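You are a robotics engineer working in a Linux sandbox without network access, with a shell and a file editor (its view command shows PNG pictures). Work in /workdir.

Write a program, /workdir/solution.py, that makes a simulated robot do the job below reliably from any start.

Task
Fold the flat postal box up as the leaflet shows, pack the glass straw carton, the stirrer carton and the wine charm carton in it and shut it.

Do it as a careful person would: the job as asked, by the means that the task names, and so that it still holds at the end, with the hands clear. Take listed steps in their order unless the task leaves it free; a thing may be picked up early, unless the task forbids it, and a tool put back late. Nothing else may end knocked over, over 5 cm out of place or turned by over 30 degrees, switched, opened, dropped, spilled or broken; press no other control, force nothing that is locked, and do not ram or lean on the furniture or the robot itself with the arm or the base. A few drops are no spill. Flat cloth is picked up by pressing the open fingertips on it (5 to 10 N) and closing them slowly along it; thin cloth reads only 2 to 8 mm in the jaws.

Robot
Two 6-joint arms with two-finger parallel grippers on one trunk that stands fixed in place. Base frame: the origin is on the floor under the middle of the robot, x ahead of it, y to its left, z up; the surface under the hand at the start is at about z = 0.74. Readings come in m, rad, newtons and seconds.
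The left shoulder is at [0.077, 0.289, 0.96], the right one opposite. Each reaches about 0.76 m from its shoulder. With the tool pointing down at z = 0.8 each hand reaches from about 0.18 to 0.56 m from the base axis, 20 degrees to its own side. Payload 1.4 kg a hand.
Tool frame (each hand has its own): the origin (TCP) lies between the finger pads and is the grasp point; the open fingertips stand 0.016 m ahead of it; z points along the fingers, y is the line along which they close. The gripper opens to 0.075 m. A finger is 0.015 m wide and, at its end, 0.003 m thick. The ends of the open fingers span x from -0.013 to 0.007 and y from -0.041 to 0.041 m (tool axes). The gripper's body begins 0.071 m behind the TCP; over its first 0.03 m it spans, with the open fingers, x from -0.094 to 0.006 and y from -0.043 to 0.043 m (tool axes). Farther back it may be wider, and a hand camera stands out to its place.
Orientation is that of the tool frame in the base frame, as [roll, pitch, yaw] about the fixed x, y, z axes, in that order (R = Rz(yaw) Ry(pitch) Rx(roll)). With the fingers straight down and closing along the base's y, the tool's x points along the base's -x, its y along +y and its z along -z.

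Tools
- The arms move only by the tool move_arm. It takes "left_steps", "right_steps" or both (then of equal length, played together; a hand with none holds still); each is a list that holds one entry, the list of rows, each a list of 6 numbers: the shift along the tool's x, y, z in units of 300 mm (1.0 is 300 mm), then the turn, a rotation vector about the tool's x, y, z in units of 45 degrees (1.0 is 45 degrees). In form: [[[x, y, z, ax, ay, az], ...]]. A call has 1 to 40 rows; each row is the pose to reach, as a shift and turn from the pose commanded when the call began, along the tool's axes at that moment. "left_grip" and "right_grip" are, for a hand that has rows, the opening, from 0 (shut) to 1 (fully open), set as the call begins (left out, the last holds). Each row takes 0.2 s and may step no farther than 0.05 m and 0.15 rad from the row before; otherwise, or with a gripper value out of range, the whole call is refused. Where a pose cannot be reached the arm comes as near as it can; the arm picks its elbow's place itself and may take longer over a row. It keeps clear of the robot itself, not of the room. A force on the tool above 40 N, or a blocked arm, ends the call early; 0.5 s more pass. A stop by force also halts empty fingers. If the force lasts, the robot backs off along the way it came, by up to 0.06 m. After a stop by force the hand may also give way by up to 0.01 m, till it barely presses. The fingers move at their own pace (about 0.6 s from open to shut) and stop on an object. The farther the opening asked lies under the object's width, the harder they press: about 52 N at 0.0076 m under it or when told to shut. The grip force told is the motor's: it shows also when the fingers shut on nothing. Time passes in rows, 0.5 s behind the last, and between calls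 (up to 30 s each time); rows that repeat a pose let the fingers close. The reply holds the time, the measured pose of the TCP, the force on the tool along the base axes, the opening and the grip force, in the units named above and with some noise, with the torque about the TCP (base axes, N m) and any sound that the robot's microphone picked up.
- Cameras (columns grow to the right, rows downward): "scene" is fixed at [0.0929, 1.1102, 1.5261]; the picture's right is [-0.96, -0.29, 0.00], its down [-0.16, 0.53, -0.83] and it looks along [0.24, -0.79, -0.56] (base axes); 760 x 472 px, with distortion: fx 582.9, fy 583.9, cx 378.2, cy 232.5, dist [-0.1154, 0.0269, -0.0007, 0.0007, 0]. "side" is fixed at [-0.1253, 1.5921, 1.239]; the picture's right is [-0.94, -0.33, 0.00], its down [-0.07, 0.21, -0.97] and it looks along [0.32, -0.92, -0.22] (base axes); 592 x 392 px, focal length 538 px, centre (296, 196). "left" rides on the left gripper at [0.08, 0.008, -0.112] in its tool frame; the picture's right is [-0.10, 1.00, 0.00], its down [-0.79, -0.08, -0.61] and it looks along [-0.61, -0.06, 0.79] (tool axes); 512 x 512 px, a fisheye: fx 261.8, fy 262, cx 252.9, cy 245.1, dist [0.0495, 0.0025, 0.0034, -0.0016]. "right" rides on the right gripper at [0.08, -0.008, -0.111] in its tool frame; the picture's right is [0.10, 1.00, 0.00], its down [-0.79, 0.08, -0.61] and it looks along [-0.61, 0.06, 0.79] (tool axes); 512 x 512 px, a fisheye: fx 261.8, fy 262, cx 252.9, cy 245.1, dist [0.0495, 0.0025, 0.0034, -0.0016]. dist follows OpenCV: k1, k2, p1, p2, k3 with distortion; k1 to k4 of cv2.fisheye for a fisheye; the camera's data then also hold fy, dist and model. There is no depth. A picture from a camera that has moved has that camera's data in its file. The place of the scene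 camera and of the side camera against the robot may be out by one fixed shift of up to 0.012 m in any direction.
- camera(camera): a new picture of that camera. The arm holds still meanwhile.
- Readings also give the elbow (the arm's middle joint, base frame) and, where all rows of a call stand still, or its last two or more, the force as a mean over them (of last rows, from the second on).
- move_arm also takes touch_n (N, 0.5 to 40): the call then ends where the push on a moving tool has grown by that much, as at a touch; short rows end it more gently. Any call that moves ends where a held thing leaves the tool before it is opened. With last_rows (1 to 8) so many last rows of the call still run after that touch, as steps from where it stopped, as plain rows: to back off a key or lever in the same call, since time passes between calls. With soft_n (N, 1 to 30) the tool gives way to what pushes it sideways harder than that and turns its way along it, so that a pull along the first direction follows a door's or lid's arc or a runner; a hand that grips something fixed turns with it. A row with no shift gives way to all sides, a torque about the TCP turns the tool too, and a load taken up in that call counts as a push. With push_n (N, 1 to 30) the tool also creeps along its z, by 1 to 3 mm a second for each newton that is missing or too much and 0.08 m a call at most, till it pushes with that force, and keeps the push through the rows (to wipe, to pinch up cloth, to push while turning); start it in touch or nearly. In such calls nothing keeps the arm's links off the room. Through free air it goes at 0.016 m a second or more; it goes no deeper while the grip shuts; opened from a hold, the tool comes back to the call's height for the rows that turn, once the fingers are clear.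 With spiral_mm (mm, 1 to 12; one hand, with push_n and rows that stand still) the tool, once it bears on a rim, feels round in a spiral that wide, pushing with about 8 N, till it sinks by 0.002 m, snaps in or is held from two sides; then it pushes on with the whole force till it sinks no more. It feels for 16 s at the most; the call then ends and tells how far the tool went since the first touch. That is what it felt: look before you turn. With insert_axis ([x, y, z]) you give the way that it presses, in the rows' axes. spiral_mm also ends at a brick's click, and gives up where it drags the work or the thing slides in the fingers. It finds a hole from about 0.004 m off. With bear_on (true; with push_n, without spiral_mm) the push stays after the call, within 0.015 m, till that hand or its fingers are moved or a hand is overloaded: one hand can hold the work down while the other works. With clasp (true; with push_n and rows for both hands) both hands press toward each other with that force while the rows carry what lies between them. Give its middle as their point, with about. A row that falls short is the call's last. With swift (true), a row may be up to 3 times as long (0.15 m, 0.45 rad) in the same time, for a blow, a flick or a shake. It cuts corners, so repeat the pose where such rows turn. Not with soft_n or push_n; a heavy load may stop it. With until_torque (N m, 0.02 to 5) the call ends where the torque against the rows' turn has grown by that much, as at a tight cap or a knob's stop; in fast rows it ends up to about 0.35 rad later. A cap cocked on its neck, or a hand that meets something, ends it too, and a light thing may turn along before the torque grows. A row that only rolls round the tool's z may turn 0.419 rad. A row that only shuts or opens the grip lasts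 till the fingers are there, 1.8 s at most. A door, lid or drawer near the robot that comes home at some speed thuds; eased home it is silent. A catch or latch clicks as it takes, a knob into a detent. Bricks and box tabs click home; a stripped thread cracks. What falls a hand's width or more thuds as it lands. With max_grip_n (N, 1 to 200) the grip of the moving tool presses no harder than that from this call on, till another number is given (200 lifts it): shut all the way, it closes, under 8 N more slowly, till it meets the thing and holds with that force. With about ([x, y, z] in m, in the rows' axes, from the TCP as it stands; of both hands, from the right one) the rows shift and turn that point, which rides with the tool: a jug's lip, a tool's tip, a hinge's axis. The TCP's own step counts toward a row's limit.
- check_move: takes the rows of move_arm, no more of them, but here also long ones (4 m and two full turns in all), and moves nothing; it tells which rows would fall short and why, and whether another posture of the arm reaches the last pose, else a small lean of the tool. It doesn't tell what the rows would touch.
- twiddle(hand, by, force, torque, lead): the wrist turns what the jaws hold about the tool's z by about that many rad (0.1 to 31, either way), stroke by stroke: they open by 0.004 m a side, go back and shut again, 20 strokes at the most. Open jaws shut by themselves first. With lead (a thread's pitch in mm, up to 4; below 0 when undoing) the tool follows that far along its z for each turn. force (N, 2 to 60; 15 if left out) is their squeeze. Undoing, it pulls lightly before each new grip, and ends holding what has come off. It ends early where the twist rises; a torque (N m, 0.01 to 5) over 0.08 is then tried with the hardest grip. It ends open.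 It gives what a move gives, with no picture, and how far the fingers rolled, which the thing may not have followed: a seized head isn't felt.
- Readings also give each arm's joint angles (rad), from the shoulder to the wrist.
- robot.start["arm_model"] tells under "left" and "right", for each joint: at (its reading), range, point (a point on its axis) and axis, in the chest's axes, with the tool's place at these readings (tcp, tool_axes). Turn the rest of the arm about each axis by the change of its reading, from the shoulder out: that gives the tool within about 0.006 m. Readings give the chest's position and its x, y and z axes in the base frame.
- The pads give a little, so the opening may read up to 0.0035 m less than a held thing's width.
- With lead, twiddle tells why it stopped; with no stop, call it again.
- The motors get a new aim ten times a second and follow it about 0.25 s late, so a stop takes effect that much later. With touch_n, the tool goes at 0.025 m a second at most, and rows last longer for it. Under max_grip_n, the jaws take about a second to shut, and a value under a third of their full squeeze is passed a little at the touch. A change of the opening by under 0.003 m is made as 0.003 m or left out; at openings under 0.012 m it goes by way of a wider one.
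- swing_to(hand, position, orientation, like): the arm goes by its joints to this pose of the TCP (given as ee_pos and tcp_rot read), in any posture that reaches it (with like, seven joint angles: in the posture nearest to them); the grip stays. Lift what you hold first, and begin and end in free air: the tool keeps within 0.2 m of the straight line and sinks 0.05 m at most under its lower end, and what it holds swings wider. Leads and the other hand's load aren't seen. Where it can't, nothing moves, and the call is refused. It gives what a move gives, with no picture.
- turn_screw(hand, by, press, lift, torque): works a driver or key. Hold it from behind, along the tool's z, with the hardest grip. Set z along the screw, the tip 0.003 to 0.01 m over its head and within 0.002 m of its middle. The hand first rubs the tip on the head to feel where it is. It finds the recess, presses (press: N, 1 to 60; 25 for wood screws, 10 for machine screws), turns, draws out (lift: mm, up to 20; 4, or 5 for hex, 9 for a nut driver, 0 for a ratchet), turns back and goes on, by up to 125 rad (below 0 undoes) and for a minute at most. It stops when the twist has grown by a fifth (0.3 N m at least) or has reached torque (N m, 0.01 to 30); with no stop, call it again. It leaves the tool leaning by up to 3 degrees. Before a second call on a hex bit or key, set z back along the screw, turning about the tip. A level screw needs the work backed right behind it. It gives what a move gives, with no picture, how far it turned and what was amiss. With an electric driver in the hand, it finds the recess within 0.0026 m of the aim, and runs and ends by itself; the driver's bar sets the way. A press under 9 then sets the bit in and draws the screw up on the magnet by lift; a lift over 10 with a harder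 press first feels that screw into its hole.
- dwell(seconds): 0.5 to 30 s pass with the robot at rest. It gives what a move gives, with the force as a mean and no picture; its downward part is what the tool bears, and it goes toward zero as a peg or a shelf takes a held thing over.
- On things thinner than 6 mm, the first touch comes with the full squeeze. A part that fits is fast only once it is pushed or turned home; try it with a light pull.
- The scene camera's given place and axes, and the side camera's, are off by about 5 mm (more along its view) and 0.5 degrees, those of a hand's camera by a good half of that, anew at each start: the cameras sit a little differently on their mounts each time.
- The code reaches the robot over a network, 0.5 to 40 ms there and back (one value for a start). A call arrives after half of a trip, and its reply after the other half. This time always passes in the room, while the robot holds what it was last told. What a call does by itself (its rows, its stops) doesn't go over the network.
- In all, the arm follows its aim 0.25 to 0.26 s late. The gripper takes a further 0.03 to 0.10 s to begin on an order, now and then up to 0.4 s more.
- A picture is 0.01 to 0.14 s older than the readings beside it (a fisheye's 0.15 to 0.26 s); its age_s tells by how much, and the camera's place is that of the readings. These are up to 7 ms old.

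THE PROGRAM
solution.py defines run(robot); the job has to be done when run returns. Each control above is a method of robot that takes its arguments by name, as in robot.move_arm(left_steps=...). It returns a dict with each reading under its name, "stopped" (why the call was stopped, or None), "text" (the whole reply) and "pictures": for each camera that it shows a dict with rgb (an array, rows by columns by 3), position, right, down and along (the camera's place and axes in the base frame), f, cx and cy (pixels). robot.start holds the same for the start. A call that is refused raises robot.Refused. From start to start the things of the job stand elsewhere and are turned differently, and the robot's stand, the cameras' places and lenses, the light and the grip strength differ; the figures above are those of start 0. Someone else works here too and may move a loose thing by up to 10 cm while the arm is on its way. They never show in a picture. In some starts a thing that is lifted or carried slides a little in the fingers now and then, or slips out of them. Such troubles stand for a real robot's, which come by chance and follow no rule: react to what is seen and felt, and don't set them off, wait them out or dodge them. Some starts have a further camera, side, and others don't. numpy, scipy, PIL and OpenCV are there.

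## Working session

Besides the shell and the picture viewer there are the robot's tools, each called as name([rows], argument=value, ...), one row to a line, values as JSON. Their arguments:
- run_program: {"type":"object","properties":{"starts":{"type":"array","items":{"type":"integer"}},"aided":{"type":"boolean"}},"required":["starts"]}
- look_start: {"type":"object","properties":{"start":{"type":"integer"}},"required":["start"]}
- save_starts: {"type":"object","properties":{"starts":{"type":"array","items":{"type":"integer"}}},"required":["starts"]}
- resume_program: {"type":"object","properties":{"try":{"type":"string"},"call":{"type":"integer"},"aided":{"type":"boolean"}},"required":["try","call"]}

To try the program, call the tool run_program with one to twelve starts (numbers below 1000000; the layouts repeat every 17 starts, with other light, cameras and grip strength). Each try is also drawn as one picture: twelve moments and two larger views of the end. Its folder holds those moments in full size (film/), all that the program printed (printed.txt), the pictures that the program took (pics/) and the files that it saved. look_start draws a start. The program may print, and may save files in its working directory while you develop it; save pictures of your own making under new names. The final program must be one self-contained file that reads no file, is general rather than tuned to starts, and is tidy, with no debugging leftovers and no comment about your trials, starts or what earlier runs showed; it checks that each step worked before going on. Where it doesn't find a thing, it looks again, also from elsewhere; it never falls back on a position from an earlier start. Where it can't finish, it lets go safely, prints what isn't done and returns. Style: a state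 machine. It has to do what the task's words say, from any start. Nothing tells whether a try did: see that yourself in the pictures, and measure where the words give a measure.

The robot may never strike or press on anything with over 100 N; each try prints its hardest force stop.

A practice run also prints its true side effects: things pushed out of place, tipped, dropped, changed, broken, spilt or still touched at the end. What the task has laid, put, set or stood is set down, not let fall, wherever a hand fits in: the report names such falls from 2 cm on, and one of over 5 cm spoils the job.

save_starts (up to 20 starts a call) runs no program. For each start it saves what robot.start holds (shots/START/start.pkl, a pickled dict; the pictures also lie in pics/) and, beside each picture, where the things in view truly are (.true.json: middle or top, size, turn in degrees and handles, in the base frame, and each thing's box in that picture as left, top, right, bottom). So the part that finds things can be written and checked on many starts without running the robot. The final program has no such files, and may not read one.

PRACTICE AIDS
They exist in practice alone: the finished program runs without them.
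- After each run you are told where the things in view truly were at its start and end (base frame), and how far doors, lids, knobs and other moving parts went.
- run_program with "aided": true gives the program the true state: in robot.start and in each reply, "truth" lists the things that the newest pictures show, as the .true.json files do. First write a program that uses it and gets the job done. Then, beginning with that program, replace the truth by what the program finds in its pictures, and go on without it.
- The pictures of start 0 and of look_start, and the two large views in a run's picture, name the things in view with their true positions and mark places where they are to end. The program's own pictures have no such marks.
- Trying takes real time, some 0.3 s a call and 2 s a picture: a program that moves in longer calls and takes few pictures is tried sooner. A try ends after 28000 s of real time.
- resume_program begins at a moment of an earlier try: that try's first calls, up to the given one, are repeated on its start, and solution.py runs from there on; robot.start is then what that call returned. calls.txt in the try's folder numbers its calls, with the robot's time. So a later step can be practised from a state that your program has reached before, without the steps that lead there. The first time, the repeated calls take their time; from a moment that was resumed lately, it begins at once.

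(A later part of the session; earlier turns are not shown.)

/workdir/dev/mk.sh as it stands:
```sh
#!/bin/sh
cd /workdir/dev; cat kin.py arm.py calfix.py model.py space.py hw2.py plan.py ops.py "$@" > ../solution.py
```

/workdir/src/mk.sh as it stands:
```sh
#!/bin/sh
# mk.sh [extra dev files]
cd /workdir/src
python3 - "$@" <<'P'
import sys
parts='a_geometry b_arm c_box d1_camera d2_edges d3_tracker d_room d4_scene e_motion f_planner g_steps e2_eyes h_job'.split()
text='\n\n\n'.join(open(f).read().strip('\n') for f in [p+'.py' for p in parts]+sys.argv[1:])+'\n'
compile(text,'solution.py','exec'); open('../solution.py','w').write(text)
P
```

View /workdir/runs/135_start507/film.png

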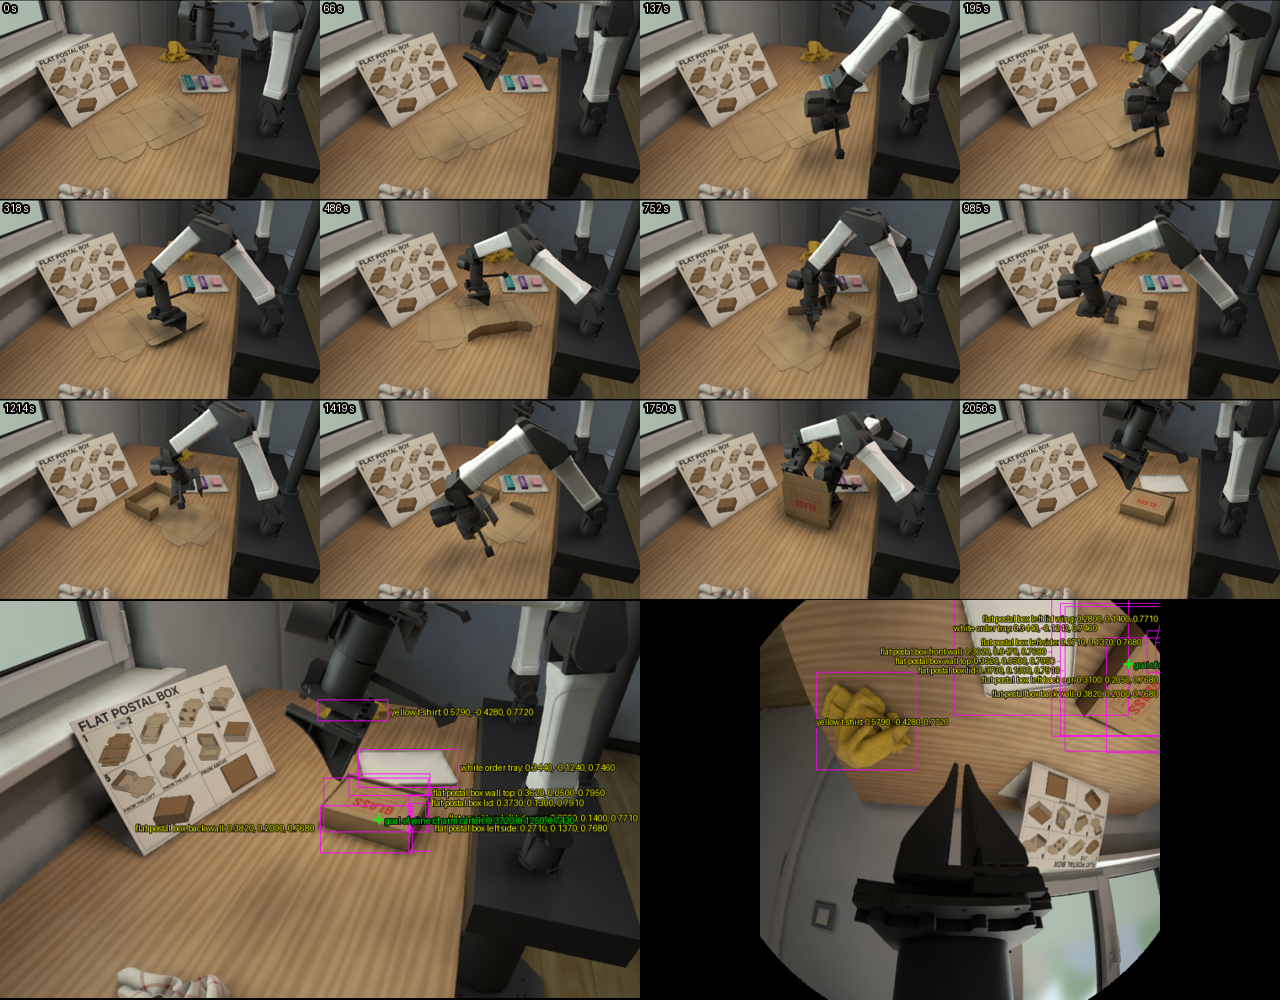

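run_program(starts=[508,509,510,511,512,513,514,515,516])

```text
start 508: the program ran to its end; ended at 1843 s after 1044 calls; force stops 0; side effects: none; picture: runs/136_start508/film.png
truly, at the start (base frame, m): flat postal box middle [0.403, 0.165, 0.741], turned -97.0 degrees; glass straw carton middle [0.551, -0.222, 0.753], turned -145.0 degrees; flat postal box inside top [0.404, 0.165, 0.743], turned -97.0 degrees; stirrer carton middle [0.511, -0.159, 0.753], turned -148.0 degrees; wine charm carton middle [0.472, -0.097, 0.754], turned -151.0 degrees; flat postal box right front ear middle [0.285, 0.051, 0.741], turned to -0.0 degrees (shut 90.0, open 0.0); flat postal box right side middle [0.386, 0.038, 0.741], turned to 0.0 degrees (shut 90.0, open 0.0); flat postal box front wall middle [0.3, 0.178, 0.741], turned to -0.0 degrees (shut 90.0, open 0.0); flat postal box wall top middle [0.271, 0.182, 0.741], turned to -0.0 degrees (shut 90.0, open 0.0); flat postal box inner wall middle [0.242, 0.186, 0.741], turned to -0.0 degrees (shut 90.0, open 0.0); flat postal box right back ear middle [0.488, 0.025, 0.741], turned to 0.0 degrees (shut 90.0, open 0.0); white order tray middle [0.511, -0.159, 0.746], turned -148.0 degrees; flat postal box back wall middle [0.505, 0.151, 0.741], turned to -0.0 degrees (shut 90.0, open 0.0); flat postal box left front ear middle [0.318, 0.305, 0.741], turned to -0.0 degrees (shut 90.0, open 0.0); flat postal box left side middle [0.419, 0.292, 0.741], turned to 0.0 degrees (shut 90.0, open 0.0); flat postal box right lid wing middle [0.59, 0.022, 0.741], turned to 0.0 degrees (shut 90.0, open 0.0)
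truly, at the end (base frame, m): flat postal box middle [0.399, 0.171, 0.741], turned -9.0 degrees; glass straw carton middle [0.401, 0.178, 0.752], turned -100.0 degrees; flat postal box inside top [0.399, 0.172, 0.743], turned -9.0 degrees; stirrer carton middle [0.45, 0.165, 0.752], turned -100.0 degrees; wine charm carton middle [0.347, 0.185, 0.753], turned -99.0 degrees; flat postal box left back ear middle [0.339, 0.254, 0.768], turned to 91.3 degrees (shut 90.0, open 0.0); flat postal box back wall middle [0.411, 0.247, 0.768], turned to 87.9 degrees (shut 90.0, open 0.0); flat postal box lid middle [0.4, 0.178, 0.791], turned to 94.6 degrees (shut 90.0, open 0.0); flat postal box left lid wing middle [0.306, 0.19, 0.771], turned to 96.3 degrees (shut 90.0, open 0.0); flat postal box right back ear middle [0.482, 0.231, 0.768], turned to 91.2 degrees (shut 90.0, open 0.0); white order tray middle [0.511, -0.159, 0.746], turned -148.0 degrees; flat postal box left side middle [0.299, 0.187, 0.768], turned to 90.3 degrees (shut 90.0, open 0.0); flat postal box right lid wing middle [0.492, 0.16, 0.771], turned to 98.9 degrees (shut 90.0, open 0.0); flat postal box wall top middle [0.387, 0.098, 0.795], turned to 86.6 degrees (shut 90.0, open 0.0); flat postal box right side middle [0.499, 0.155, 0.768], turned to 90.5 degrees (shut 90.0, open 0.0); flat postal box left front ear middle [0.316, 0.11, 0.768], turned to 89.6 degrees (shut 90.0, open 0.0)
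truly, parts that move: flat postal box right front ear turns from 90 (shut) to 0 (open) degrees: -0 at the start, -76.2 to 159 on the way, 89.6 at the end; flat postal box right side turns from 90 (shut) to 0 (open) degrees: 0 at the start, 0 to 160.5 on the way, 90.5 at the end; flat postal box front wall turns from 90 (shut) to 0 (open) degrees: -0 at the start, -2 to 90.7 on the way, 89.5 at the end; flat postal box wall top turns from 90 (shut) to 0 (open) degrees: -0 at the start, -0.3 to 98.7 on the way, 86.6 at the end; flat postal box inner wall turns from 90 (shut) to 0 (open) degrees: -0 at the start, -0.1 to 109.6 on the way, 92.6 at the end; flat postal box right back ear turns from 90 (shut) to 0 (open) degrees: 0 at the start, -76.2 to 161.3 on the way, 91.2 at the end; flat postal box back wall turns from 90 (shut) to 0 (open) degrees: -0 at the start, -0.6 to 89.6 on the way, 87.9 at the end; flat postal box left front ear turns from 90 (shut) to 0 (open) degrees: -0 at the start, -72.7 to 161.1 on the way, 89.6 at the end

start 509: the program ran to its end; ended at 1708 s after 959 calls; force stops 0; side effects: none; picture: runs/136_start509/film.png
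truly, at the start (base frame, m): flat postal box middle [0.409, 0.248, 0.741], turned -79.0 degrees; glass straw carton middle [0.516, -0.158, 0.753], turned -167.0 degrees; flat postal box inside top [0.411, 0.248, 0.743], turned -79.0 degrees; stirrer carton middle [0.503, -0.085, 0.753], turned -170.0 degrees; wine charm carton middle [0.49, -0.013, 0.754], turned -173.0 degrees; flat postal box front wall middle [0.307, 0.228, 0.741], turned to -0.0 degrees (shut 90.0, open 0.0); flat postal box wall top middle [0.278, 0.222, 0.741], turned to -0.0 degrees (shut 90.0, open 0.0); flat postal box inner wall middle [0.249, 0.216, 0.741], turned to 0.0 degrees (shut 90.0, open 0.0); flat postal box left front ear middle [0.284, 0.354, 0.741], turned to -0.0 degrees (shut 90.0, open 0.0); flat postal box right front ear middle [0.333, 0.102, 0.741], turned to -0.0 degrees (shut 90.0, open 0.0); flat postal box left side middle [0.384, 0.373, 0.741], turned to 0.0 degrees (shut 90.0, open 0.0); flat postal box right side middle [0.433, 0.122, 0.741], turned to 0.0 degrees (shut 90.0, open 0.0); flat postal box back wall middle [0.51, 0.267, 0.741], turned to -0.0 degrees (shut 90.0, open 0.0); flat postal box left back ear middle [0.485, 0.393, 0.741], turned to 0.0 degrees (shut 90.0, open 0.0); yellow t-shirt middle [0.579, -0.328, 0.772], its own corners (two of the hem, then the upper outer ends) [[0.575, -0.249, 0.741], [0.583, -0.321, 0.741], [0.481, -0.377, 0.741], [0.656, -0.273, 0.741]], the middle of its top edge [0.557, -0.412, 0.745], 20% lying open; flat postal box right back ear middle [0.534, 0.141, 0.741], turned to 0.0 degrees (shut 90.0, open 0.0)
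truly, at the end (base frame, m): flat postal box middle [0.396, 0.143, 0.741], turned -9.0 degrees; glass straw carton middle [0.395, 0.152, 0.752], turned -100.0 degrees; flat postal box inside top [0.396, 0.145, 0.743], turned -9.0 degrees; stirrer carton middle [0.444, 0.142, 0.752], turned -99.0 degrees; wine charm carton middle [0.34, 0.162, 0.753], turned 82.0 degrees; flat postal box left back ear middle [0.335, 0.226, 0.768], turned to 91.8 degrees (shut 90.0, open 0.0); flat postal box back wall middle [0.407, 0.22, 0.768], turned to 87.9 degrees (shut 90.0, open 0.0); flat postal box lid middle [0.397, 0.15, 0.793], turned to 93.4 degrees (shut 90.0, open 0.0); flat postal box right back ear middle [0.478, 0.204, 0.768], turned to 91.9 degrees (shut 90.0, open 0.0); yellow t-shirt middle [0.579, -0.328, 0.772], its own corners (two of the hem, then the upper outer ends) [[0.575, -0.249, 0.741], [0.583, -0.321, 0.741], [0.481, -0.377, 0.741], [0.656, -0.273, 0.741]], the middle of its top edge [0.557, -0.412, 0.745], 20% lying open; white order tray middle [0.503, -0.085, 0.746], turned -170.0 degrees; flat postal box left lid wing middle [0.304, 0.161, 0.773], turned to 99.0 degrees (shut 90.0, open 0.0); flat postal box left side middle [0.295, 0.158, 0.768], turned to 89.8 degrees (shut 90.0, open 0.0); flat postal box right lid wing middle [0.49, 0.133, 0.773], turned to 97.9 degrees (shut 90.0, open 0.0); flat postal box wall top middle [0.385, 0.071, 0.795], turned to 86.2 degrees (shut 90.0, open 0.0); flat postal box right side middle [0.496, 0.128, 0.768], turned to 90.1 degrees (shut 90.0, open 0.0)
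truly, parts that move: flat postal box front wall turns from 90 (shut) to 0 (open) degrees: -0 at the start, -3.4 to 90.6 on the way, 89.5 at the end; flat postal box wall top turns from 90 (shut) to 0 (open) degrees: -0 at the start, -0.2 to 99 on the way, 86.2 at the end; flat postal box inner wall turns from 90 (shut) to 0 (open) degrees: 0 at the start, 0 to 109 on the way, 93 at the end; flat postal box left front ear turns from 90 (shut) to 0 (open) degrees: -0 at the start, -53.1 to 160.7 on the way, 89.6 at the end; flat postal box right front ear turns from 90 (shut) to 0 (open) degrees: -0 at the start, -72.4 to 157.5 on the way, 89.6 at the end; flat postal box left side turns from 90 (shut) to 0 (open) degrees: 0 at the start, 0 to 154.8 on the way, 89.8 at the end; flat postal box right side turns from 90 (shut) to 0 (open) degrees: 0 at the start, 0 to 159.3 on the way, 90.1 at the end; flat postal box back wall turns from 90 (shut) to 0 (open) degrees: -0 at the start, -1.7 to 90.6 on the way, 87.9 at the end

start 510: the program ran to its end; ended at 1860 s after 1059 calls; force stops 1, the hardest at 40 N; side effects: none; picture: runs/136_start510/film.png
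truly, at the start (base frame, m): flat postal box middle [0.393, 0.166, 0.741], turned -92.0 degrees; glass straw carton middle [0.25, -0.158, 0.753], turned 71.0 degrees; flat postal box inside top [0.395, 0.166, 0.743], turned -92.0 degrees; stirrer carton middle [0.319, -0.185, 0.753], turned 68.0 degrees; wine charm carton middle [0.387, -0.213, 0.754], turned 65.0 degrees; white order tray middle [0.319, -0.185, 0.746], turned 68.0 degrees; flat postal box front wall middle [0.29, 0.169, 0.741], turned to -0.0 degrees (shut 90.0, open 0.0); flat postal box wall top middle [0.26, 0.17, 0.741], turned to -0.0 degrees (shut 90.0, open 0.0); flat postal box right side middle [0.39, 0.038, 0.741], turned to 0.0 degrees (shut 90.0, open 0.0); flat postal box inner wall middle [0.231, 0.171, 0.741], turned to 0.0 degrees (shut 90.0, open 0.0); flat postal box left side middle [0.397, 0.294, 0.741], turned to 0.0 degrees (shut 90.0, open 0.0); flat postal box back wall middle [0.497, 0.162, 0.741], turned to -0.0 degrees (shut 90.0, open 0.0); flat postal box right front ear middle [0.287, 0.041, 0.741], turned to -0.0 degrees (shut 90.0, open 0.0); flat postal box left front ear middle [0.295, 0.297, 0.741], turned to -0.0 degrees (shut 90.0, open 0.0); flat postal box right back ear middle [0.492, 0.035, 0.741], turned to 0.0 degrees (shut 90.0, open 0.0); flat postal box left back ear middle [0.5, 0.29, 0.741], turned to 0.0 degrees (shut 90.0, open 0.0)
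truly, at the end (base frame, m): flat postal box middle [0.378, 0.118, 0.741], turned -9.0 degrees; glass straw carton middle [0.381, 0.129, 0.752], turned 82.0 degrees; flat postal box inside top [0.378, 0.12, 0.743], turned -9.0 degrees; stirrer carton middle [0.425, 0.113, 0.752], turned 80.0 degrees; wine charm carton middle [0.327, 0.135, 0.753], turned 81.0 degrees; white order tray middle [0.318, -0.185, 0.746], turned 68.0 degrees; flat postal box left back ear middle [0.318, 0.201, 0.768], turned to 91.9 degrees (shut 90.0, open 0.0); flat postal box back wall middle [0.39, 0.195, 0.768], turned to 87.9 degrees (shut 90.0, open 0.0); flat postal box right back ear middle [0.46, 0.179, 0.768], turned to 91.9 degrees (shut 90.0, open 0.0); flat postal box lid middle [0.379, 0.125, 0.793], turned to 93.4 degrees (shut 90.0, open 0.0); flat postal box wall top middle [0.366, 0.046, 0.795], turned to 88.4 degrees (shut 90.0, open 0.0); flat postal box left lid wing middle [0.285, 0.137, 0.773], turned to 98.3 degrees (shut 90.0, open 0.0); flat postal box left side middle [0.278, 0.134, 0.768], turned to 90.4 degrees (shut 90.0, open 0.0); flat postal box front wall middle [0.366, 0.042, 0.768], turned to 89.5 degrees (shut 90.0, open 0.0); flat postal box right front ear middle [0.437, 0.035, 0.768], turned to 89.6 degrees (shut 90.0, open 0.0); flat postal box inner wall middle [0.367, 0.049, 0.769], turned to 90.8 degrees (shut 90.0, open 0.0)
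truly, parts that move: flat postal box front wall turns from 90 (shut) to 0 (open) degrees: -0 at the start, -6.3 to 90.6 on the way, 89.5 at the end; flat postal box wall top turns from 90 (shut) to 0 (open) degrees: -0 at the start, -0.3 to 98.7 on the way, 88.4 at the end; flat postal box right side turns from 90 (shut) to 0 (open) degrees: 0 at the start, 0 to 160.4 on the way, 90.7 at the end; flat postal box inner wall turns from 90 (shut) to 0 (open) degrees: 0 at the start, -0.1 to 108.7 on the way, 90.8 at the end; flat postal box left side turns from 90 (shut) to 0 (open) degrees: 0 at the start, 0 to 158.5 on the way, 90.4 at the end; flat postal box back wall turns from 90 (shut) to 0 (open) degrees: -0 at the start, -1.5 to 89.7 on the way, 87.9 at the end; flat postal box right front ear turns from 90 (shut) to 0 (open) degrees: -0 at the start, -75.9 to 160.8 on the way, 89.6 at the end; flat postal box left front ear turns from 90 (shut) to 0 (open) degrees: -0 at the start, -69.5 to 161.2 on the way, 89.6 at the end
In state fold_sides: stopped in row 1 (left hand): the force on the tool passed its limit at 40 N (the readings are from after the stop); the commanded pose is now the measured one.
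In state pack: stopped in row 4 (right hand): the held thing left the tool; the commanded pose is now the measured one.

start 511: the program ran to its end; ended at 2142 s after 1223 calls; force stops 3, the hardest at 40 N; side effects: none; picture: runs/136_start511/film.png
truly, at the start (base frame, m): flat postal box middle [0.352, 0.164, 0.741], turned -106.0 degrees; glass straw carton middle [0.329, -0.269, 0.753], turned 157.0 degrees; flat postal box inside top [0.354, 0.164, 0.743], turned -106.0 degrees; stirrer carton middle [0.362, -0.202, 0.753], turned 154.0 degrees; wine charm carton middle [0.395, -0.137, 0.754], turned 151.0 degrees; white order tray middle [0.362, -0.202, 0.746], turned 154.0 degrees; flat postal box back wall middle [0.451, 0.135, 0.741], turned to -0.0 degrees (shut 90.0, open 0.0); flat postal box front wall middle [0.253, 0.194, 0.741], turned to -0.0 degrees (shut 90.0, open 0.0); flat postal box left side middle [0.389, 0.287, 0.741], turned to 0.0 degrees (shut 90.0, open 0.0); flat postal box wall top middle [0.225, 0.202, 0.741], turned to -0.0 degrees (shut 90.0, open 0.0); flat postal box right side middle [0.316, 0.042, 0.741], turned to 0.0 degrees (shut 90.0, open 0.0); flat postal box left back ear middle [0.487, 0.258, 0.741], turned to 0.0 degrees (shut 90.0, open 0.0); flat postal box left front ear middle [0.29, 0.316, 0.741], turned to -0.0 degrees (shut 90.0, open 0.0); flat postal box inner wall middle [0.196, 0.21, 0.741], turned to -0.0 degrees (shut 90.0, open 0.0); flat postal box right back ear middle [0.414, 0.013, 0.741], turned to 0.0 degrees (shut 90.0, open 0.0); flat postal box right front ear middle [0.218, 0.071, 0.741], turned to -0.0 degrees (shut 90.0, open 0.0)
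truly, at the end (base frame, m): flat postal box middle [0.353, 0.095, 0.741], turned -9.0 degrees; glass straw carton middle [0.355, 0.104, 0.752], turned -99.0 degrees; flat postal box inside top [0.353, 0.096, 0.743], turned -9.0 degrees; stirrer carton middle [0.403, 0.096, 0.752], turned -100.0 degrees; wine charm carton middle [0.299, 0.111, 0.753], turned -99.0 degrees; white order tray middle [0.362, -0.202, 0.746], turned 154.0 degrees; flat postal box back wall middle [0.365, 0.171, 0.768], turned to 87.9 degrees (shut 90.0, open 0.0); flat postal box wall top middle [0.342, 0.022, 0.795], turned to 87.6 degrees (shut 90.0, open 0.0); flat postal box left back ear middle [0.293, 0.177, 0.768], turned to 91.6 degrees (shut 90.0, open 0.0); flat postal box right back ear middle [0.435, 0.155, 0.768], turned to 91.6 degrees (shut 90.0, open 0.0); flat postal box right front ear middle [0.412, 0.011, 0.768], turned to 89.6 degrees (shut 90.0, open 0.0); flat postal box front wall middle [0.341, 0.019, 0.768], turned to 89.5 degrees (shut 90.0, open 0.0); flat postal box inner wall middle [0.342, 0.026, 0.769], turned to 91.6 degrees (shut 90.0, open 0.0); flat postal box lid flap middle [0.343, 0.03, 0.766], turned to 85.1 degrees (shut 90.0, open 0.0); flat postal box lid middle [0.354, 0.101, 0.791], turned to 94.7 degrees (shut 90.0, open 0.0); flat postal box left front ear middle [0.271, 0.033, 0.768], turned to 89.6 degrees (shut 90.0, open 0.0)
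truly, parts that move: flat postal box back wall turns from 90 (shut) to 0 (open) degrees: -0 at the start, -1.6 to 89.3 on the way, 87.9 at the end; flat postal box front wall turns from 90 (shut) to 0 (open) degrees: -0 at the start, -3.3 to 90.6 on the way, 89.5 at the end; flat postal box left side turns from 90 (shut) to 0 (open) degrees: 0 at the start, 0 to 159.8 on the way, 90.5 at the end; flat postal box wall top turns from 90 (shut) to 0 (open) degrees: -0 at the start, -0.3 to 98.4 on the way, 87.6 at the end; flat postal box right side turns from 90 (shut) to 0 (open) degrees: 0 at the start, 0 to 156.2 on the way, 90.9 at the end; flat postal box left back ear turns from 90 (shut) to 0 (open) degrees: 0 at the start, -74 to 162.4 on the way, 91.6 at the end; flat postal box left front ear turns from 90 (shut) to 0 (open) degrees: -0 at the start, -74.1 to 160.2 on the way, 89.6 at the end; flat postal box inner wall turns from 90 (shut) to 0 (open) degrees: -0 at the start, -0.1 to 109.8 on the way, 91.6 at the end
In state fold_sides: stopped in row 1 (left hand): the force on the tool passed its limit at 40 N (the readings are from after the stop); the commanded pose is now the measured one.
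In state fold_sides: stopped in row 3 (left hand): the force on the tool passed its limit at 40 N (the readings are from after the stop); the commanded pose is now the measured one.
In state fold_sides: stopped in row 1 (left hand): the force on the tool passed its limit at 40 N (the readings are from after the stop); the commanded pose is now the measured one.

start 512: the program ran to its end; ended at 1705 s after 965 calls; force stops 0; side effects: none; picture: runs/136_start512/film.png
truly, at the start (base frame, m): flat postal box middle [0.449, 0.145, 0.741], turned -89.0 degrees; glass straw carton middle [0.455, -0.109, 0.753], turned 21.0 degrees; flat postal box inside top [0.45, 0.145, 0.743], turned -89.0 degrees; stirrer carton middle [0.478, -0.18, 0.753], turned 18.0 degrees; wine charm carton middle [0.501, -0.249, 0.754], turned 15.0 degrees; white order tray middle [0.478, -0.18, 0.746], turned 18.0 degrees; flat postal box wall top middle [0.315, 0.144, 0.741], turned to -0.0 degrees (shut 90.0, open 0.0); flat postal box inner wall middle [0.286, 0.143, 0.741], turned to -0.0 degrees (shut 90.0, open 0.0); flat postal box front wall middle [0.345, 0.144, 0.741], turned to -0.0 degrees (shut 90.0, open 0.0); flat postal box right front ear middle [0.347, 0.016, 0.741], turned to -0.0 degrees (shut 90.0, open 0.0); flat postal box left front ear middle [0.345, 0.272, 0.741], turned to -0.0 degrees (shut 90.0, open 0.0); flat postal box right side middle [0.45, 0.017, 0.741], turned to 0.0 degrees (shut 90.0, open 0.0); flat postal box left side middle [0.447, 0.273, 0.741], turned to 0.0 degrees (shut 90.0, open 0.0); flat postal box right back ear middle [0.552, 0.018, 0.741], turned to 0.0 degrees (shut 90.0, open 0.0); flat postal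 box back wall middle [0.552, 0.146, 0.741], turned to -0.0 degrees (shut 90.0, open 0.0); flat postal box left back ear middle [0.55, 0.274, 0.741], turned to 0.0 degrees (shut 90.0, open 0.0)
truly, at the end (base frame, m): flat postal box middle [0.407, 0.147, 0.741], turned -20.0 degrees; glass straw carton middle [0.411, 0.157, 0.752], turned 68.0 degrees; flat postal box inside top [0.408, 0.148, 0.743], turned -20.0 degrees; stirrer carton middle [0.456, 0.135, 0.752], turned 69.0 degrees; wine charm carton middle [0.359, 0.171, 0.753], turned 70.0 degrees; flat postal box left back ear middle [0.364, 0.239, 0.768], turned to 91.5 degrees (shut 90.0, open 0.0); white order tray middle [0.478, -0.18, 0.746], turned 18.0 degrees; flat postal box back wall middle [0.434, 0.22, 0.768], turned to 87.8 degrees (shut 90.0, open 0.0); flat postal box left lid wing middle [0.32, 0.182, 0.774], turned to 97.4 degrees (shut 90.0, open 0.0); flat postal box lid middle [0.41, 0.153, 0.794], turned to 92.6 degrees (shut 90.0, open 0.0); flat postal box left side middle [0.312, 0.181, 0.768], turned to 89.8 degrees (shut 90.0, open 0.0); flat postal box right back ear middle [0.499, 0.19, 0.768], turned to 91.8 degrees (shut 90.0, open 0.0); flat postal box wall top middle [0.382, 0.078, 0.795], turned to 86.7 degrees (shut 90.0, open 0.0); flat postal box right front ear middle [0.45, 0.053, 0.768], turned to 89.6 degrees (shut 90.0, open 0.0); flat postal box left front ear middle [0.314, 0.102, 0.768], turned to 89.6 degrees (shut 90.0, open 0.0); flat postal box right lid wing middle [0.498, 0.118, 0.774], turned to 95.7 degrees (shut 90.0, open 0.0)
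truly, parts that move: flat postal box wall top turns from 90 (shut) to 0 (open) degrees: -0 at the start, -0.2 to 98.7 on the way, 86.7 at the end; flat postal box inner wall turns from 90 (shut) to 0 (open) degrees: -0 at the start, -0.1 to 109.1 on the way, 92.5 at the end; flat postal box front wall turns from 90 (shut) to 0 (open) degrees: -0 at the start, -3.1 to 90.6 on the way, 89.5 at the end; flat postal box right front ear turns from 90 (shut) to 0 (open) degrees: -0 at the start, -75 to 158.8 on the way, 89.6 at the end; flat postal box left front ear turns from 90 (shut) to 0 (open) degrees: -0 at the start, -45.5 to 159.3 on the way, 89.6 at the end; flat postal box right side turns from 90 (shut) to 0 (open) degrees: 0 at the start, 0 to 160.1 on the way, 90.6 at the end; flat postal box left side turns from 90 (shut) to 0 (open) degrees: 0 at the start, 0 to 152.6 on the way, 89.8 at the end; flat postal box right back ear turns from 90 (shut) to 0 (open) degrees: 0 at the start, -75 to 161.3 on the way, 91.8 at the end

start 513: the program ran to its end; ended at 1023 s after 517 calls; force stops 0; side effects: none; picture: runs/136_start513/film.png
truly, at the start (base frame, m): flat postal box middle [0.467, 0.347, 0.741], turned -101.0 degrees; glass straw carton middle [0.428, 0.005, 0.753], turned 50.0 degrees; flat postal box inside top [0.468, 0.347, 0.743], turned -101.0 degrees; stirrer carton middle [0.483, -0.046, 0.753], turned 47.0 degrees; wine charm carton middle [0.536, -0.096, 0.754], turned 44.0 degrees; flat postal box right front ear middle [0.342, 0.241, 0.741], turned to -0.0 degrees (shut 90.0, open 0.0); flat postal box right side middle [0.443, 0.221, 0.741], turned to 0.0 degrees (shut 90.0, open 0.0); flat postal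 box front wall middle [0.365, 0.367, 0.741], turned to -0.0 degrees (shut 90.0, open 0.0); flat postal box wall top middle [0.336, 0.372, 0.741], turned to -0.0 degrees (shut 90.0, open 0.0); flat postal box inner wall middle [0.307, 0.378, 0.741], turned to 0.0 degrees (shut 90.0, open 0.0); flat postal box right back ear middle [0.544, 0.203, 0.741], turned to 0.0 degrees (shut 90.0, open 0.0); flat postal box back wall middle [0.568, 0.328, 0.741], turned to -0.0 degrees (shut 90.0, open 0.0); white order tray middle [0.483, -0.046, 0.746], turned 47.0 degrees; flat postal box left front ear middle [0.39, 0.492, 0.741], turned to -0.0 degrees (shut 90.0, open 0.0); flat postal box right lid wing middle [0.646, 0.194, 0.741], turned to 0.0 degrees (shut 90.0, open 0.0); flat postal box left side middle [0.49, 0.473, 0.741], turned to 0.0 degrees (shut 90.0, open 0.0)
truly, at the end (base frame, m): flat postal box middle [0.393, 0.253, 0.742], turned -33.0 degrees; glass straw carton middle [0.428, 0.005, 0.753], turned 50.0 degrees; flat postal box inside top [0.394, 0.255, 0.743], turned -33.0 degrees; stirrer carton middle [0.483, -0.046, 0.753], turned 47.0 degrees; wine charm carton middle [0.536, -0.096, 0.754], turned 44.0 degrees; flat postal box left back ear middle [0.37, 0.352, 0.768], turned to 95.7 degrees (shut 90.0, open 0.0); flat postal box left side middle [0.308, 0.308, 0.768], turned to 89.4 degrees (shut 90.0, open 0.0); flat postal box back wall middle [0.449, 0.34, 0.742], turned to 0.1 degrees (shut 90.0, open 0.0); flat postal box left lid wing middle [0.405, 0.489, 0.742], turned to 0.3 degrees (shut 90.0, open 0.0); flat postal box right back ear middle [0.492, 0.274, 0.768], turned to 95.2 degrees (shut 90.0, open 0.0); flat postal box left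 front ear middle [0.294, 0.233, 0.768], turned to 94.8 degrees (shut 90.0, open 0.0); flat postal box lid middle [0.502, 0.423, 0.742], turned to -0.1 degrees (shut 90.0, open 0.0); flat postal box right side middle [0.478, 0.198, 0.768], turned to 90.1 degrees (shut 90.0, open 0.0); white order tray middle [0.483, -0.046, 0.746], turned 47.0 degrees; flat postal box lid flap middle [0.553, 0.501, 0.741], turned to 0.0 degrees (shut 90.0, open 0.0); flat postal box right front ear middle [0.415, 0.154, 0.768], turned to 93.0 degrees (shut 90.0, open 0.0)
truly, parts that move: flat postal box right front ear turns from 90 (shut) to 0 (open) degrees: -0 at the start, -74.5 to 160.3 on the way, 93 at the end; flat postal box right side turns from 90 (shut) to 0 (open) degrees: 0 at the start, 0 to 159.7 on the way, 90.1 at the end; flat postal box front wall turns from 90 (shut) to 0 (open) degrees: -0 at the start, -2.4 to 36.5 on the way, 17.7 at the end; flat postal box wall top turns from 90 (shut) to 0 (open) degrees: -0 at the start, -0.3 to 0.9 on the way, 0.4 at the end; flat postal box inner wall turns from 90 (shut) to 0 (open) degrees: 0 at the start, -0.1 to 0.9 on the way, 0.5 at the end; flat postal box right back ear turns from 90 (shut) to 0 (open) degrees: 0 at the start, -74.5 to 160.2 on the way, 95.2 at the end; flat postal box back wall turns from 90 (shut) to 0 (open) degrees: -0 at the start, -1.9 to 0.7 on the way, 0.1 at the end; flat postal box left front ear turns from 90 (shut) to 0 (open) degrees: -0 at the start, -47.4 to 160.8 on the way, 94.8 at the end
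In state fold_front: the arms do not reach the box.
In state fold_front: the arms do not reach the box.
In state fold_front: the arms do not reach the box.
In state fold_front: the arms do not reach the box.
In state fold_front: rolling the front wall did not work.
Not done: the front wall is not rolled over the ears; its tabs are not home; the lid's wings are not folded; the back wall is not raised; the lid's flap is not folded; the cartons are not all packed; the lid is not shut.

start 514: the program ran to its end; ended at 1746 s after 994 calls; force stops 0; side effects: none; picture: runs/136_start514/film.png
truly, at the start (base frame, m): flat postal box middle [0.425, 0.233, 0.741], turned -64.0 degrees; glass straw carton middle [0.635, -0.188, 0.753], turned -124.0 degrees; flat postal box inside top [0.427, 0.234, 0.743], turned -64.0 degrees; stirrer carton middle [0.575, -0.143, 0.753], turned -127.0 degrees; wine charm carton middle [0.517, -0.098, 0.754], turned -130.0 degrees; flat postal box front wall middle [0.333, 0.188, 0.741], turned to -0.0 degrees (shut 90.0, open 0.0); flat postal box wall top middle [0.306, 0.175, 0.741], turned to -0.0 degrees (shut 90.0, open 0.0); flat postal box inner wall middle [0.279, 0.162, 0.741], turned to -0.0 degrees (shut 90.0, open 0.0); flat postal box right front ear middle [0.389, 0.073, 0.741], turned to -0.0 degrees (shut 90.0, open 0.0); flat postal box left front ear middle [0.277, 0.304, 0.741], turned to -0.0 degrees (shut 90.0, open 0.0); flat postal box right side middle [0.481, 0.118, 0.741], turned to 0.0 degrees (shut 90.0, open 0.0); flat postal box left side middle [0.369, 0.349, 0.741], turned to 0.0 degrees (shut 90.0, open 0.0); flat postal box back wall middle [0.518, 0.279, 0.741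], turned to -0.0 degrees (shut 90.0, open 0.0); flat postal box right back ear middle [0.574, 0.163, 0.741], turned to 0.0 degrees (shut 90.0, open 0.0); flat postal box left back ear middle [0.462, 0.393, 0.741], turned to 0.0 degrees (shut 90.0, open 0.0); flat postal box lid middle [0.606, 0.321, 0.741], turned to 0.0 degrees (shut 90.0, open 0.0)
truly, at the end (base frame, m): flat postal box middle [0.403, 0.152, 0.741], turned -19.0 degrees; glass straw carton middle [0.406, 0.16, 0.752], turned -110.0 degrees; flat postal box inside top [0.403, 0.153, 0.743], turned -19.0 degrees; stirrer carton middle [0.454, 0.143, 0.752], turned -110.0 degrees; wine charm carton middle [0.357, 0.18, 0.753], turned -110.0 degrees; flat postal box left back ear middle [0.358, 0.243, 0.768], turned to 92.2 degrees (shut 90.0, open 0.0); flat postal box back wall middle [0.428, 0.225, 0.768], turned to 87.9 degrees (shut 90.0, open 0.0); flat postal box left lid wing middle [0.315, 0.186, 0.774], turned to 98.8 degrees (shut 90.0, open 0.0); flat postal box lid middle [0.405, 0.158, 0.794], turned to 92.8 degrees (shut 90.0, open 0.0); flat postal box left side middle [0.307, 0.185, 0.768], turned to 90.2 degrees (shut 90.0, open 0.0); flat postal box right back ear middle [0.495, 0.196, 0.768], turned to 92.3 degrees (shut 90.0, open 0.0); white order tray middle [0.575, -0.142, 0.746], turned -127.0 degrees; flat postal box wall top middle [0.379, 0.082, 0.795], turned to 87.1 degrees (shut 90.0, open 0.0); flat postal box left front ear middle [0.311, 0.106, 0.768], turned to 89.6 degrees (shut 90.0, open 0.0); flat postal box right lid wing middle [0.493, 0.125, 0.774], turned to 98.5 degrees (shut 90.0, open 0.0); flat postal box lid flap middle [0.382, 0.09, 0.771], turned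 to 87.0 degrees (shut 90.0, open 0.0)
truly, parts that move: flat postal box front wall turns from 90 (shut) to 0 (open) degrees: -0 at the start, -1.9 to 90.6 on the way, 89.5 at the end; flat postal box wall top turns from 90 (shut) to 0 (open) degrees: -0 at the start, -0.3 to 98.8 on the way, 87.1 at the end; flat postal box inner wall turns from 90 (shut) to 0 (open) degrees: -0 at the start, -0.1 to 109.3 on the way, 92.1 at the end; flat postal box right front ear turns from 90 (shut) to 0 (open) degrees: -0 at the start, -76.2 to 160.6 on the way, 89.6 at the end; flat postal box left front ear turns from 90 (shut) to 0 (open) degrees: -0 at the start, -65.6 to 160.3 on the way, 89.6 at the end; flat postal box right side turns from 90 (shut) to 0 (open) degrees: 0 at the start, 0 to 160.3 on the way, 90.4 at the end; flat postal box left side turns from 90 (shut) to 0 (open) degrees: 0 at the start, 0 to 158.6 on the way, 90.2 at the end; flat postal box back wall turns from 90 (shut) to 0 (open) degrees: -0 at the start, -1.6 to 90.6 on the way, 87.9 at the end

start 515: the program ran to its end; ended at 1684 s after 939 calls; force stops 0; side effects: none; picture: runs/136_start515/film.png
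truly, at the start (base frame, m): flat postal box middle [0.387, 0.286, 0.741], turned 26.0 degrees; glass straw carton middle [0.244, -0.133, 0.753], turned 90.0 degrees; flat postal box inside top [0.386, 0.287, 0.743], turned 26.0 degrees; stirrer carton middle [0.319, -0.137, 0.753], turned 87.0 degrees; wine charm carton middle [0.392, -0.142, 0.754], turned 84.0 degrees; white order tray middle [0.319, -0.137, 0.746], turned 87.0 degrees; flat postal box left side middle [0.272, 0.229, 0.741], turned to 0.0 degrees (shut 90.0, open 0.0); flat postal box left front ear middle [0.317, 0.137, 0.741], turned to -0.0 degrees (shut 90.0, open 0.0); flat postal box front wall middle [0.433, 0.193, 0.741], turned to -0.0 degrees (shut 90.0, open 0.0); flat postal box wall top middle [0.446, 0.166, 0.741], turned to -0.0 degrees (shut 90.0, open 0.0); flat postal box inner wall middle [0.459, 0.14, 0.741], turned to 0.0 degrees (shut 90.0, open 0.0); flat postal box left back ear middle [0.227, 0.322, 0.741], turned to 0.0 degrees (shut 90.0, open 0.0); flat postal box back wall middle [0.342, 0.379, 0.741], turned to -0.0 degrees (shut 90.0, open 0.0); flat postal box right side middle [0.502, 0.342, 0.741], turned to 0.0 degrees (shut 90.0, open 0.0); flat postal box right front ear middle [0.547, 0.25, 0.741], turned to -0.0 degrees (shut 90.0, open 0.0); flat postal box left lid wing middle [0.192, 0.418, 0.741], turned to 0.0 degrees (shut 90.0, open 0.0)
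truly, at the end (base frame, m): flat postal box middle [0.356, 0.121, 0.741], turned -8.0 degrees; glass straw carton middle [0.357, 0.13, 0.752], turned 82.0 degrees; flat postal box inside top [0.357, 0.123, 0.743], turned -8.0 degrees; stirrer carton middle [0.404, 0.12, 0.752], turned 82.0 degrees; wine charm carton middle [0.305, 0.143, 0.753], turned 83.0 degrees; white order tray middle [0.318, -0.137, 0.746], turned 86.0 degrees; flat postal box back wall middle [0.367, 0.198, 0.768], turned to 88.0 degrees (shut 90.0, open 0.0); flat postal box left back ear middle [0.294, 0.202, 0.768], turned to 91.9 degrees (shut 90.0, open 0.0); flat postal box right back ear middle [0.437, 0.183, 0.768], turned to 92.2 degrees (shut 90.0, open 0.0); flat postal box lid middle [0.357, 0.128, 0.791], turned to 94.5 degrees (shut 90.0, open 0.0); flat postal box wall top middle [0.347, 0.048, 0.795], turned to 87.3 degrees (shut 90.0, open 0.0); yellow t-shirt middle [0.58, -0.378, 0.772], its own corners (two of the hem, then the upper outer ends) [[0.575, -0.299, 0.741], [0.583, -0.371, 0.741], [0.481, -0.427, 0.741], [0.656, -0.323, 0.741]], the middle of its top edge [0.557, -0.462, 0.745], 20% lying open; flat postal box left lid wing middle [0.264, 0.138, 0.771], turned to 98.0 degrees (shut 90.0, open 0.0); flat postal box front wall middle [0.346, 0.045, 0.768], turned to 89.5 degrees (shut 90.0, open 0.0); flat postal box right front ear middle [0.418, 0.039, 0.768], turned to 89.6 degrees (shut 90.0, open 0.0); flat postal box left side middle [0.256, 0.135, 0.768], turned to 89.8 degrees (shut 90.0, open 0.0)
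truly, parts that move: flat postal box left side turns from 90 (shut) to 0 (open) degrees: 0 at the start, 0 to 152.8 on the way, 89.8 at the end; flat postal box left front ear turns from 90 (shut) to 0 (open) degrees: -0 at the start, -46.4 to 159.4 on the way, 89.6 at the end; flat postal box front wall turns from 90 (shut) to 0 (open) degrees: -0 at the start, -3.1 to 90.6 on the way, 89.5 at the end; flat postal box wall top turns from 90 (shut) to 0 (open) degrees: -0 at the start, -0.3 to 98.5 on the way, 87.3 at the end; flat postal box inner wall turns from 90 (shut) to 0 (open) degrees: 0 at the start, 0 to 109.8 on the way, 91.9 at the end; flat postal box left back ear turns from 90 (shut) to 0 (open) degrees: 0 at the start, -46.7 to 161.2 on the way, 91.9 at the end; flat postal box back wall turns from 90 (shut) to 0 (open) degrees: -0 at the start, -2.2 to 88.3 on the way, 88 at the end; flat postal box right side turns from 90 (shut) to 0 (open) degrees: 0 at the start, 0 to 151.2 on the way, 90.4 at the end

start 516: the program ran to its end; ended at 2282 s after 1275 calls; force stops 2, the hardest at 40 N; side effects: none; picture: runs/136_start516/film.png
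truly, at the start (base frame, m): flat postal box middle [0.415, 0.251, 0.741], turned -43.0 degrees; glass straw carton middle [0.411, -0.178, 0.753], turned -123.0 degrees; flat postal box inside top [0.416, 0.252, 0.743], turned -43.0 degrees; stirrer carton middle [0.35, -0.134, 0.753], turned -126.0 degrees; wine charm carton middle [0.291, -0.09, 0.754], turned -129.0 degrees; white order tray middle [0.35, -0.134, 0.746], turned -126.0 degrees; flat postal box wall top middle [0.324, 0.154, 0.741], turned to -0.0 degrees (shut 90.0, open 0.0); flat postal box inner wall middle [0.304, 0.132, 0.741], turned to 0.0 degrees (shut 90.0, open 0.0); flat postal box front wall middle [0.344, 0.175, 0.741], turned to -0.0 degrees (shut 90.0, open 0.0); flat postal box left front ear middle [0.252, 0.264, 0.741], turned to -0.0 degrees (shut 90.0, open 0.0); flat postal box right front ear middle [0.438, 0.088, 0.741], turned to -0.0 degrees (shut 90.0, open 0.0); flat postal box left side middle [0.322, 0.338, 0.741], turned to 0.0 degrees (shut 90.0, open 0.0); flat postal box right side middle [0.508, 0.163, 0.741], turned to 0.0 degrees (shut 90.0, open 0.0); flat postal box back wall middle [0.486, 0.326, 0.741], turned to -0.0 degrees (shut 90.0, open 0.0); flat postal box left back ear middle [0.392, 0.413, 0.741], turned to 0.0 degrees (shut 90.0, open 0.0); flat postal box right back ear middle [0.579, 0.238, 0.741], turned to 0.0 degrees (shut 90.0, open 0.0)
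truly, at the end (base frame, m): flat postal box middle [0.357, 0.122, 0.741], turned -8.0 degrees; glass straw carton middle [0.358, 0.134, 0.752], turned -99.0 degrees; flat postal box inside top [0.357, 0.124, 0.743], turned -8.0 degrees; stirrer carton middle [0.404, 0.12, 0.752], turned -99.0 degrees; wine charm carton middle [0.3, 0.143, 0.753], turned -98.0 degrees; white order tray middle [0.35, -0.134, 0.746], turned -126.0 degrees; flat postal box back wall middle [0.368, 0.199, 0.768], turned to 87.9 degrees (shut 90.0, open 0.0); flat postal box left back ear middle [0.296, 0.204, 0.768], turned to 91.6 degrees (shut 90.0, open 0.0); flat postal box right back ear middle [0.438, 0.183, 0.767], turned to 92.1 degrees (shut 90.0, open 0.0); flat postal box lid middle [0.358, 0.129, 0.793], turned to 93.5 degrees (shut 90.0, open 0.0); flat postal box wall top middle [0.346, 0.049, 0.795], turned to 86.0 degrees (shut 90.0, open 0.0); flat postal box left lid wing middle [0.263, 0.14, 0.772], turned to 96.1 degrees (shut 90.0, open 0.0); flat postal box right front ear middle [0.417, 0.039, 0.768], turned to 89.6 degrees (shut 90.0, open 0.0); flat postal box front wall middle [0.346, 0.046, 0.768], turned to 89.5 degrees (shut 90.0, open 0.0); flat postal box left side middle [0.256, 0.136, 0.768], turned to 89.8 degrees (shut 90.0, open 0.0); flat postal box inner wall middle [0.347, 0.053, 0.769], turned to 93.2 degrees (shut 90.0, open 0.0)
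truly, parts that move: flat postal box wall top turns from 90 (shut) to 0 (open) degrees: -0 at the start, -0.3 to 98.8 on the way, 86 at the end; flat postal box inner wall turns from 90 (shut) to 0 (open) degrees: 0 at the start, -0.1 to 109.8 on the way, 93.2 at the end; flat postal box front wall turns from 90 (shut) to 0 (open) degrees: -0 at the start, -5.1 to 90.7 on the way, 89.5 at the end; flat postal box left front ear turns from 90 (shut) to 0 (open) degrees: -0 at the start, -48.7 to 160.5 on the way, 89.6 at the end; flat postal box right front ear turns from 90 (shut) to 0 (open) degrees: -0 at the start, -74.4 to 161.1 on the way, 89.6 at the end; flat postal box left side turns from 90 (shut) to 0 (open) degrees: 0 at the start, 0 to 153.5 on the way, 89.8 at the end; flat postal box right side turns from 90 (shut) to 0 (open) degrees: 0 at the start, 0 to 160 on the way, 91 at the end; flat postal box back wall turns from 90 (shut) to 0 (open) degrees: -0 at the start, -1.6 to 90.6 on the way, 87.9 at the end
In state fold_sides: stopped in row 1 (left hand): the force on the tool passed its limit at 40 N (the readings are from after the stop); the commanded pose is now the measured one.
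In state fold_sides: stopped in row 1 (left hand): the force on the tool passed its limit at 40 N (the readings are from after the stop); the commanded pose is now the measured one.
```

View /workdir/runs/136_start513/film.png

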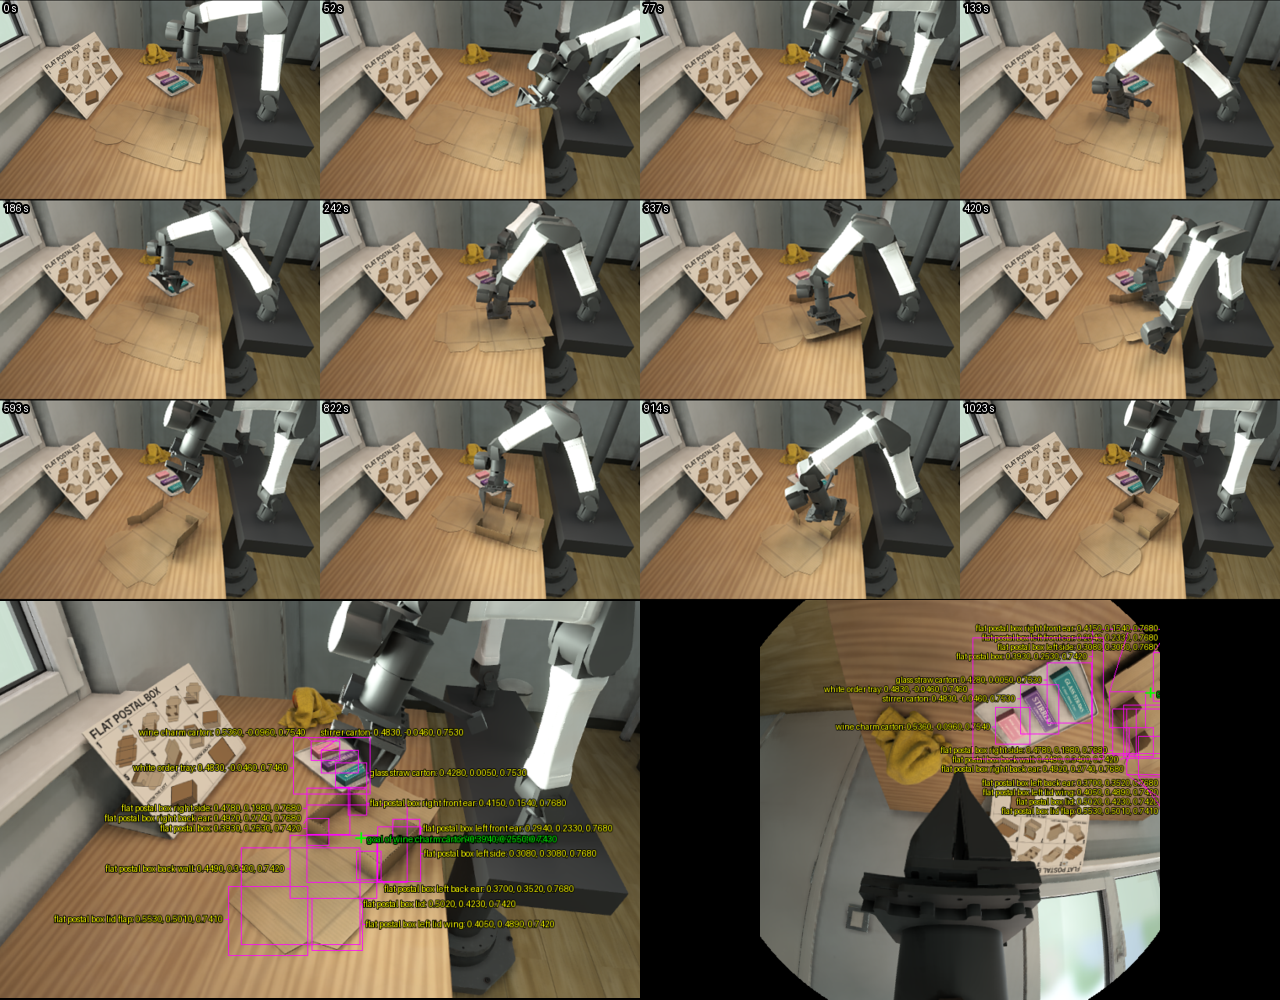

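```bash
cd /workdir/src; sed -n '/^def rolling/,/^def clamping/p' g_steps.py; sed -n '/^def handle_grips/,/^def /p' g_steps.py; sed -n '/^def front_tipping/,/^def /p' g_steps.py; cat > /tmp/until.py <<'E'
UNTIL='fold_wings'
E
./mk.sh truth.py aid.py /tmp/until.py
```

```text
def rolling(angles):
    """Push the front wall up with the shut fingers, then roll the inner wall over it between the opened jaws."""
    touch = FRONT_WALL + EARS[:2] + ('floor',)
    options = [Option(-abs(y) * 6 - abs(side) / 100, touch, partial(roll_stops, y, side, roll))
               for y, side, roll in product((0, -0.025, 0.025), (0, -15, 15, -30, 30), (90, -90))]
    spots = [((x, y), 0.1 - 3 * abs(y) - 3 * x) for x in (0.03, 0.055) for y in (-0.05, -0.025, 0, 0.025, 0.05)]
    holds = floor_holds(spots, 15, {'front': 90, 'top': 45, 'inner': 45}, angles)
    return Step(Choices(options, angles), Choices(holds, angles), BODY_HOME)


def clamping(angles):
def handle_grips(names, angles):
    """The choices for taking the box by one of these sides; one that is still low is bent up in the jaws."""
    options = []
    for name, k, slant, flip, lag in product(names, (0, -1, 1), (0, -22, 22, -40, 40), (1, -1), (0, 15, 25, 35, 45)):
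        edge, (_, outward, _, axis), fold = FREE_EDGES[name], hinge(name, {}), angles[name] + lag
        spot = edge.spot + (axis * edge.aside * 0.7 * k - outward * (0.017 if angles[name] > 45 else 0.009))[:2]
        if lag == 0 or fold < 70:
            stops = partial(bend_stops, name, spot, slant, flip, lag, fold, max(rest_after(fold), angles[name]), {})
            options.append(Option(-abs(slant) / 100 - lag / 60 - abs(k) / 8, [name, 'floor'], stops, name))
    return Choices(options, angles)


def carton_grips(carton):
def front_tipping(angles):
    """Take the box by a front ear and tip it forward, so that the table bends the front wall up."""
    options = [Option((tilt - 38) / 20 - abs(slant) / 100, (ear, PANELS[ear].parent),
                      partial(tip_stops, ear, ear_grip(ear, 0.036, 0.041, slant, flip), tilt))
               for ear, slant, flip, tilt in product(EARS[:2], (0, -15, 15, -28, 28), (1, -1), (38, 32))]
    swing = np.vstack([outline_points({**angles, 'floor': tilt, 'front': tilt}) for tilt in (12, 25, 38)])
    return Step(Choices(options, angles), home=BODY_HOME, swing=swing[swing[:, 2] > 0.06])


def flap_bending(angles):
```

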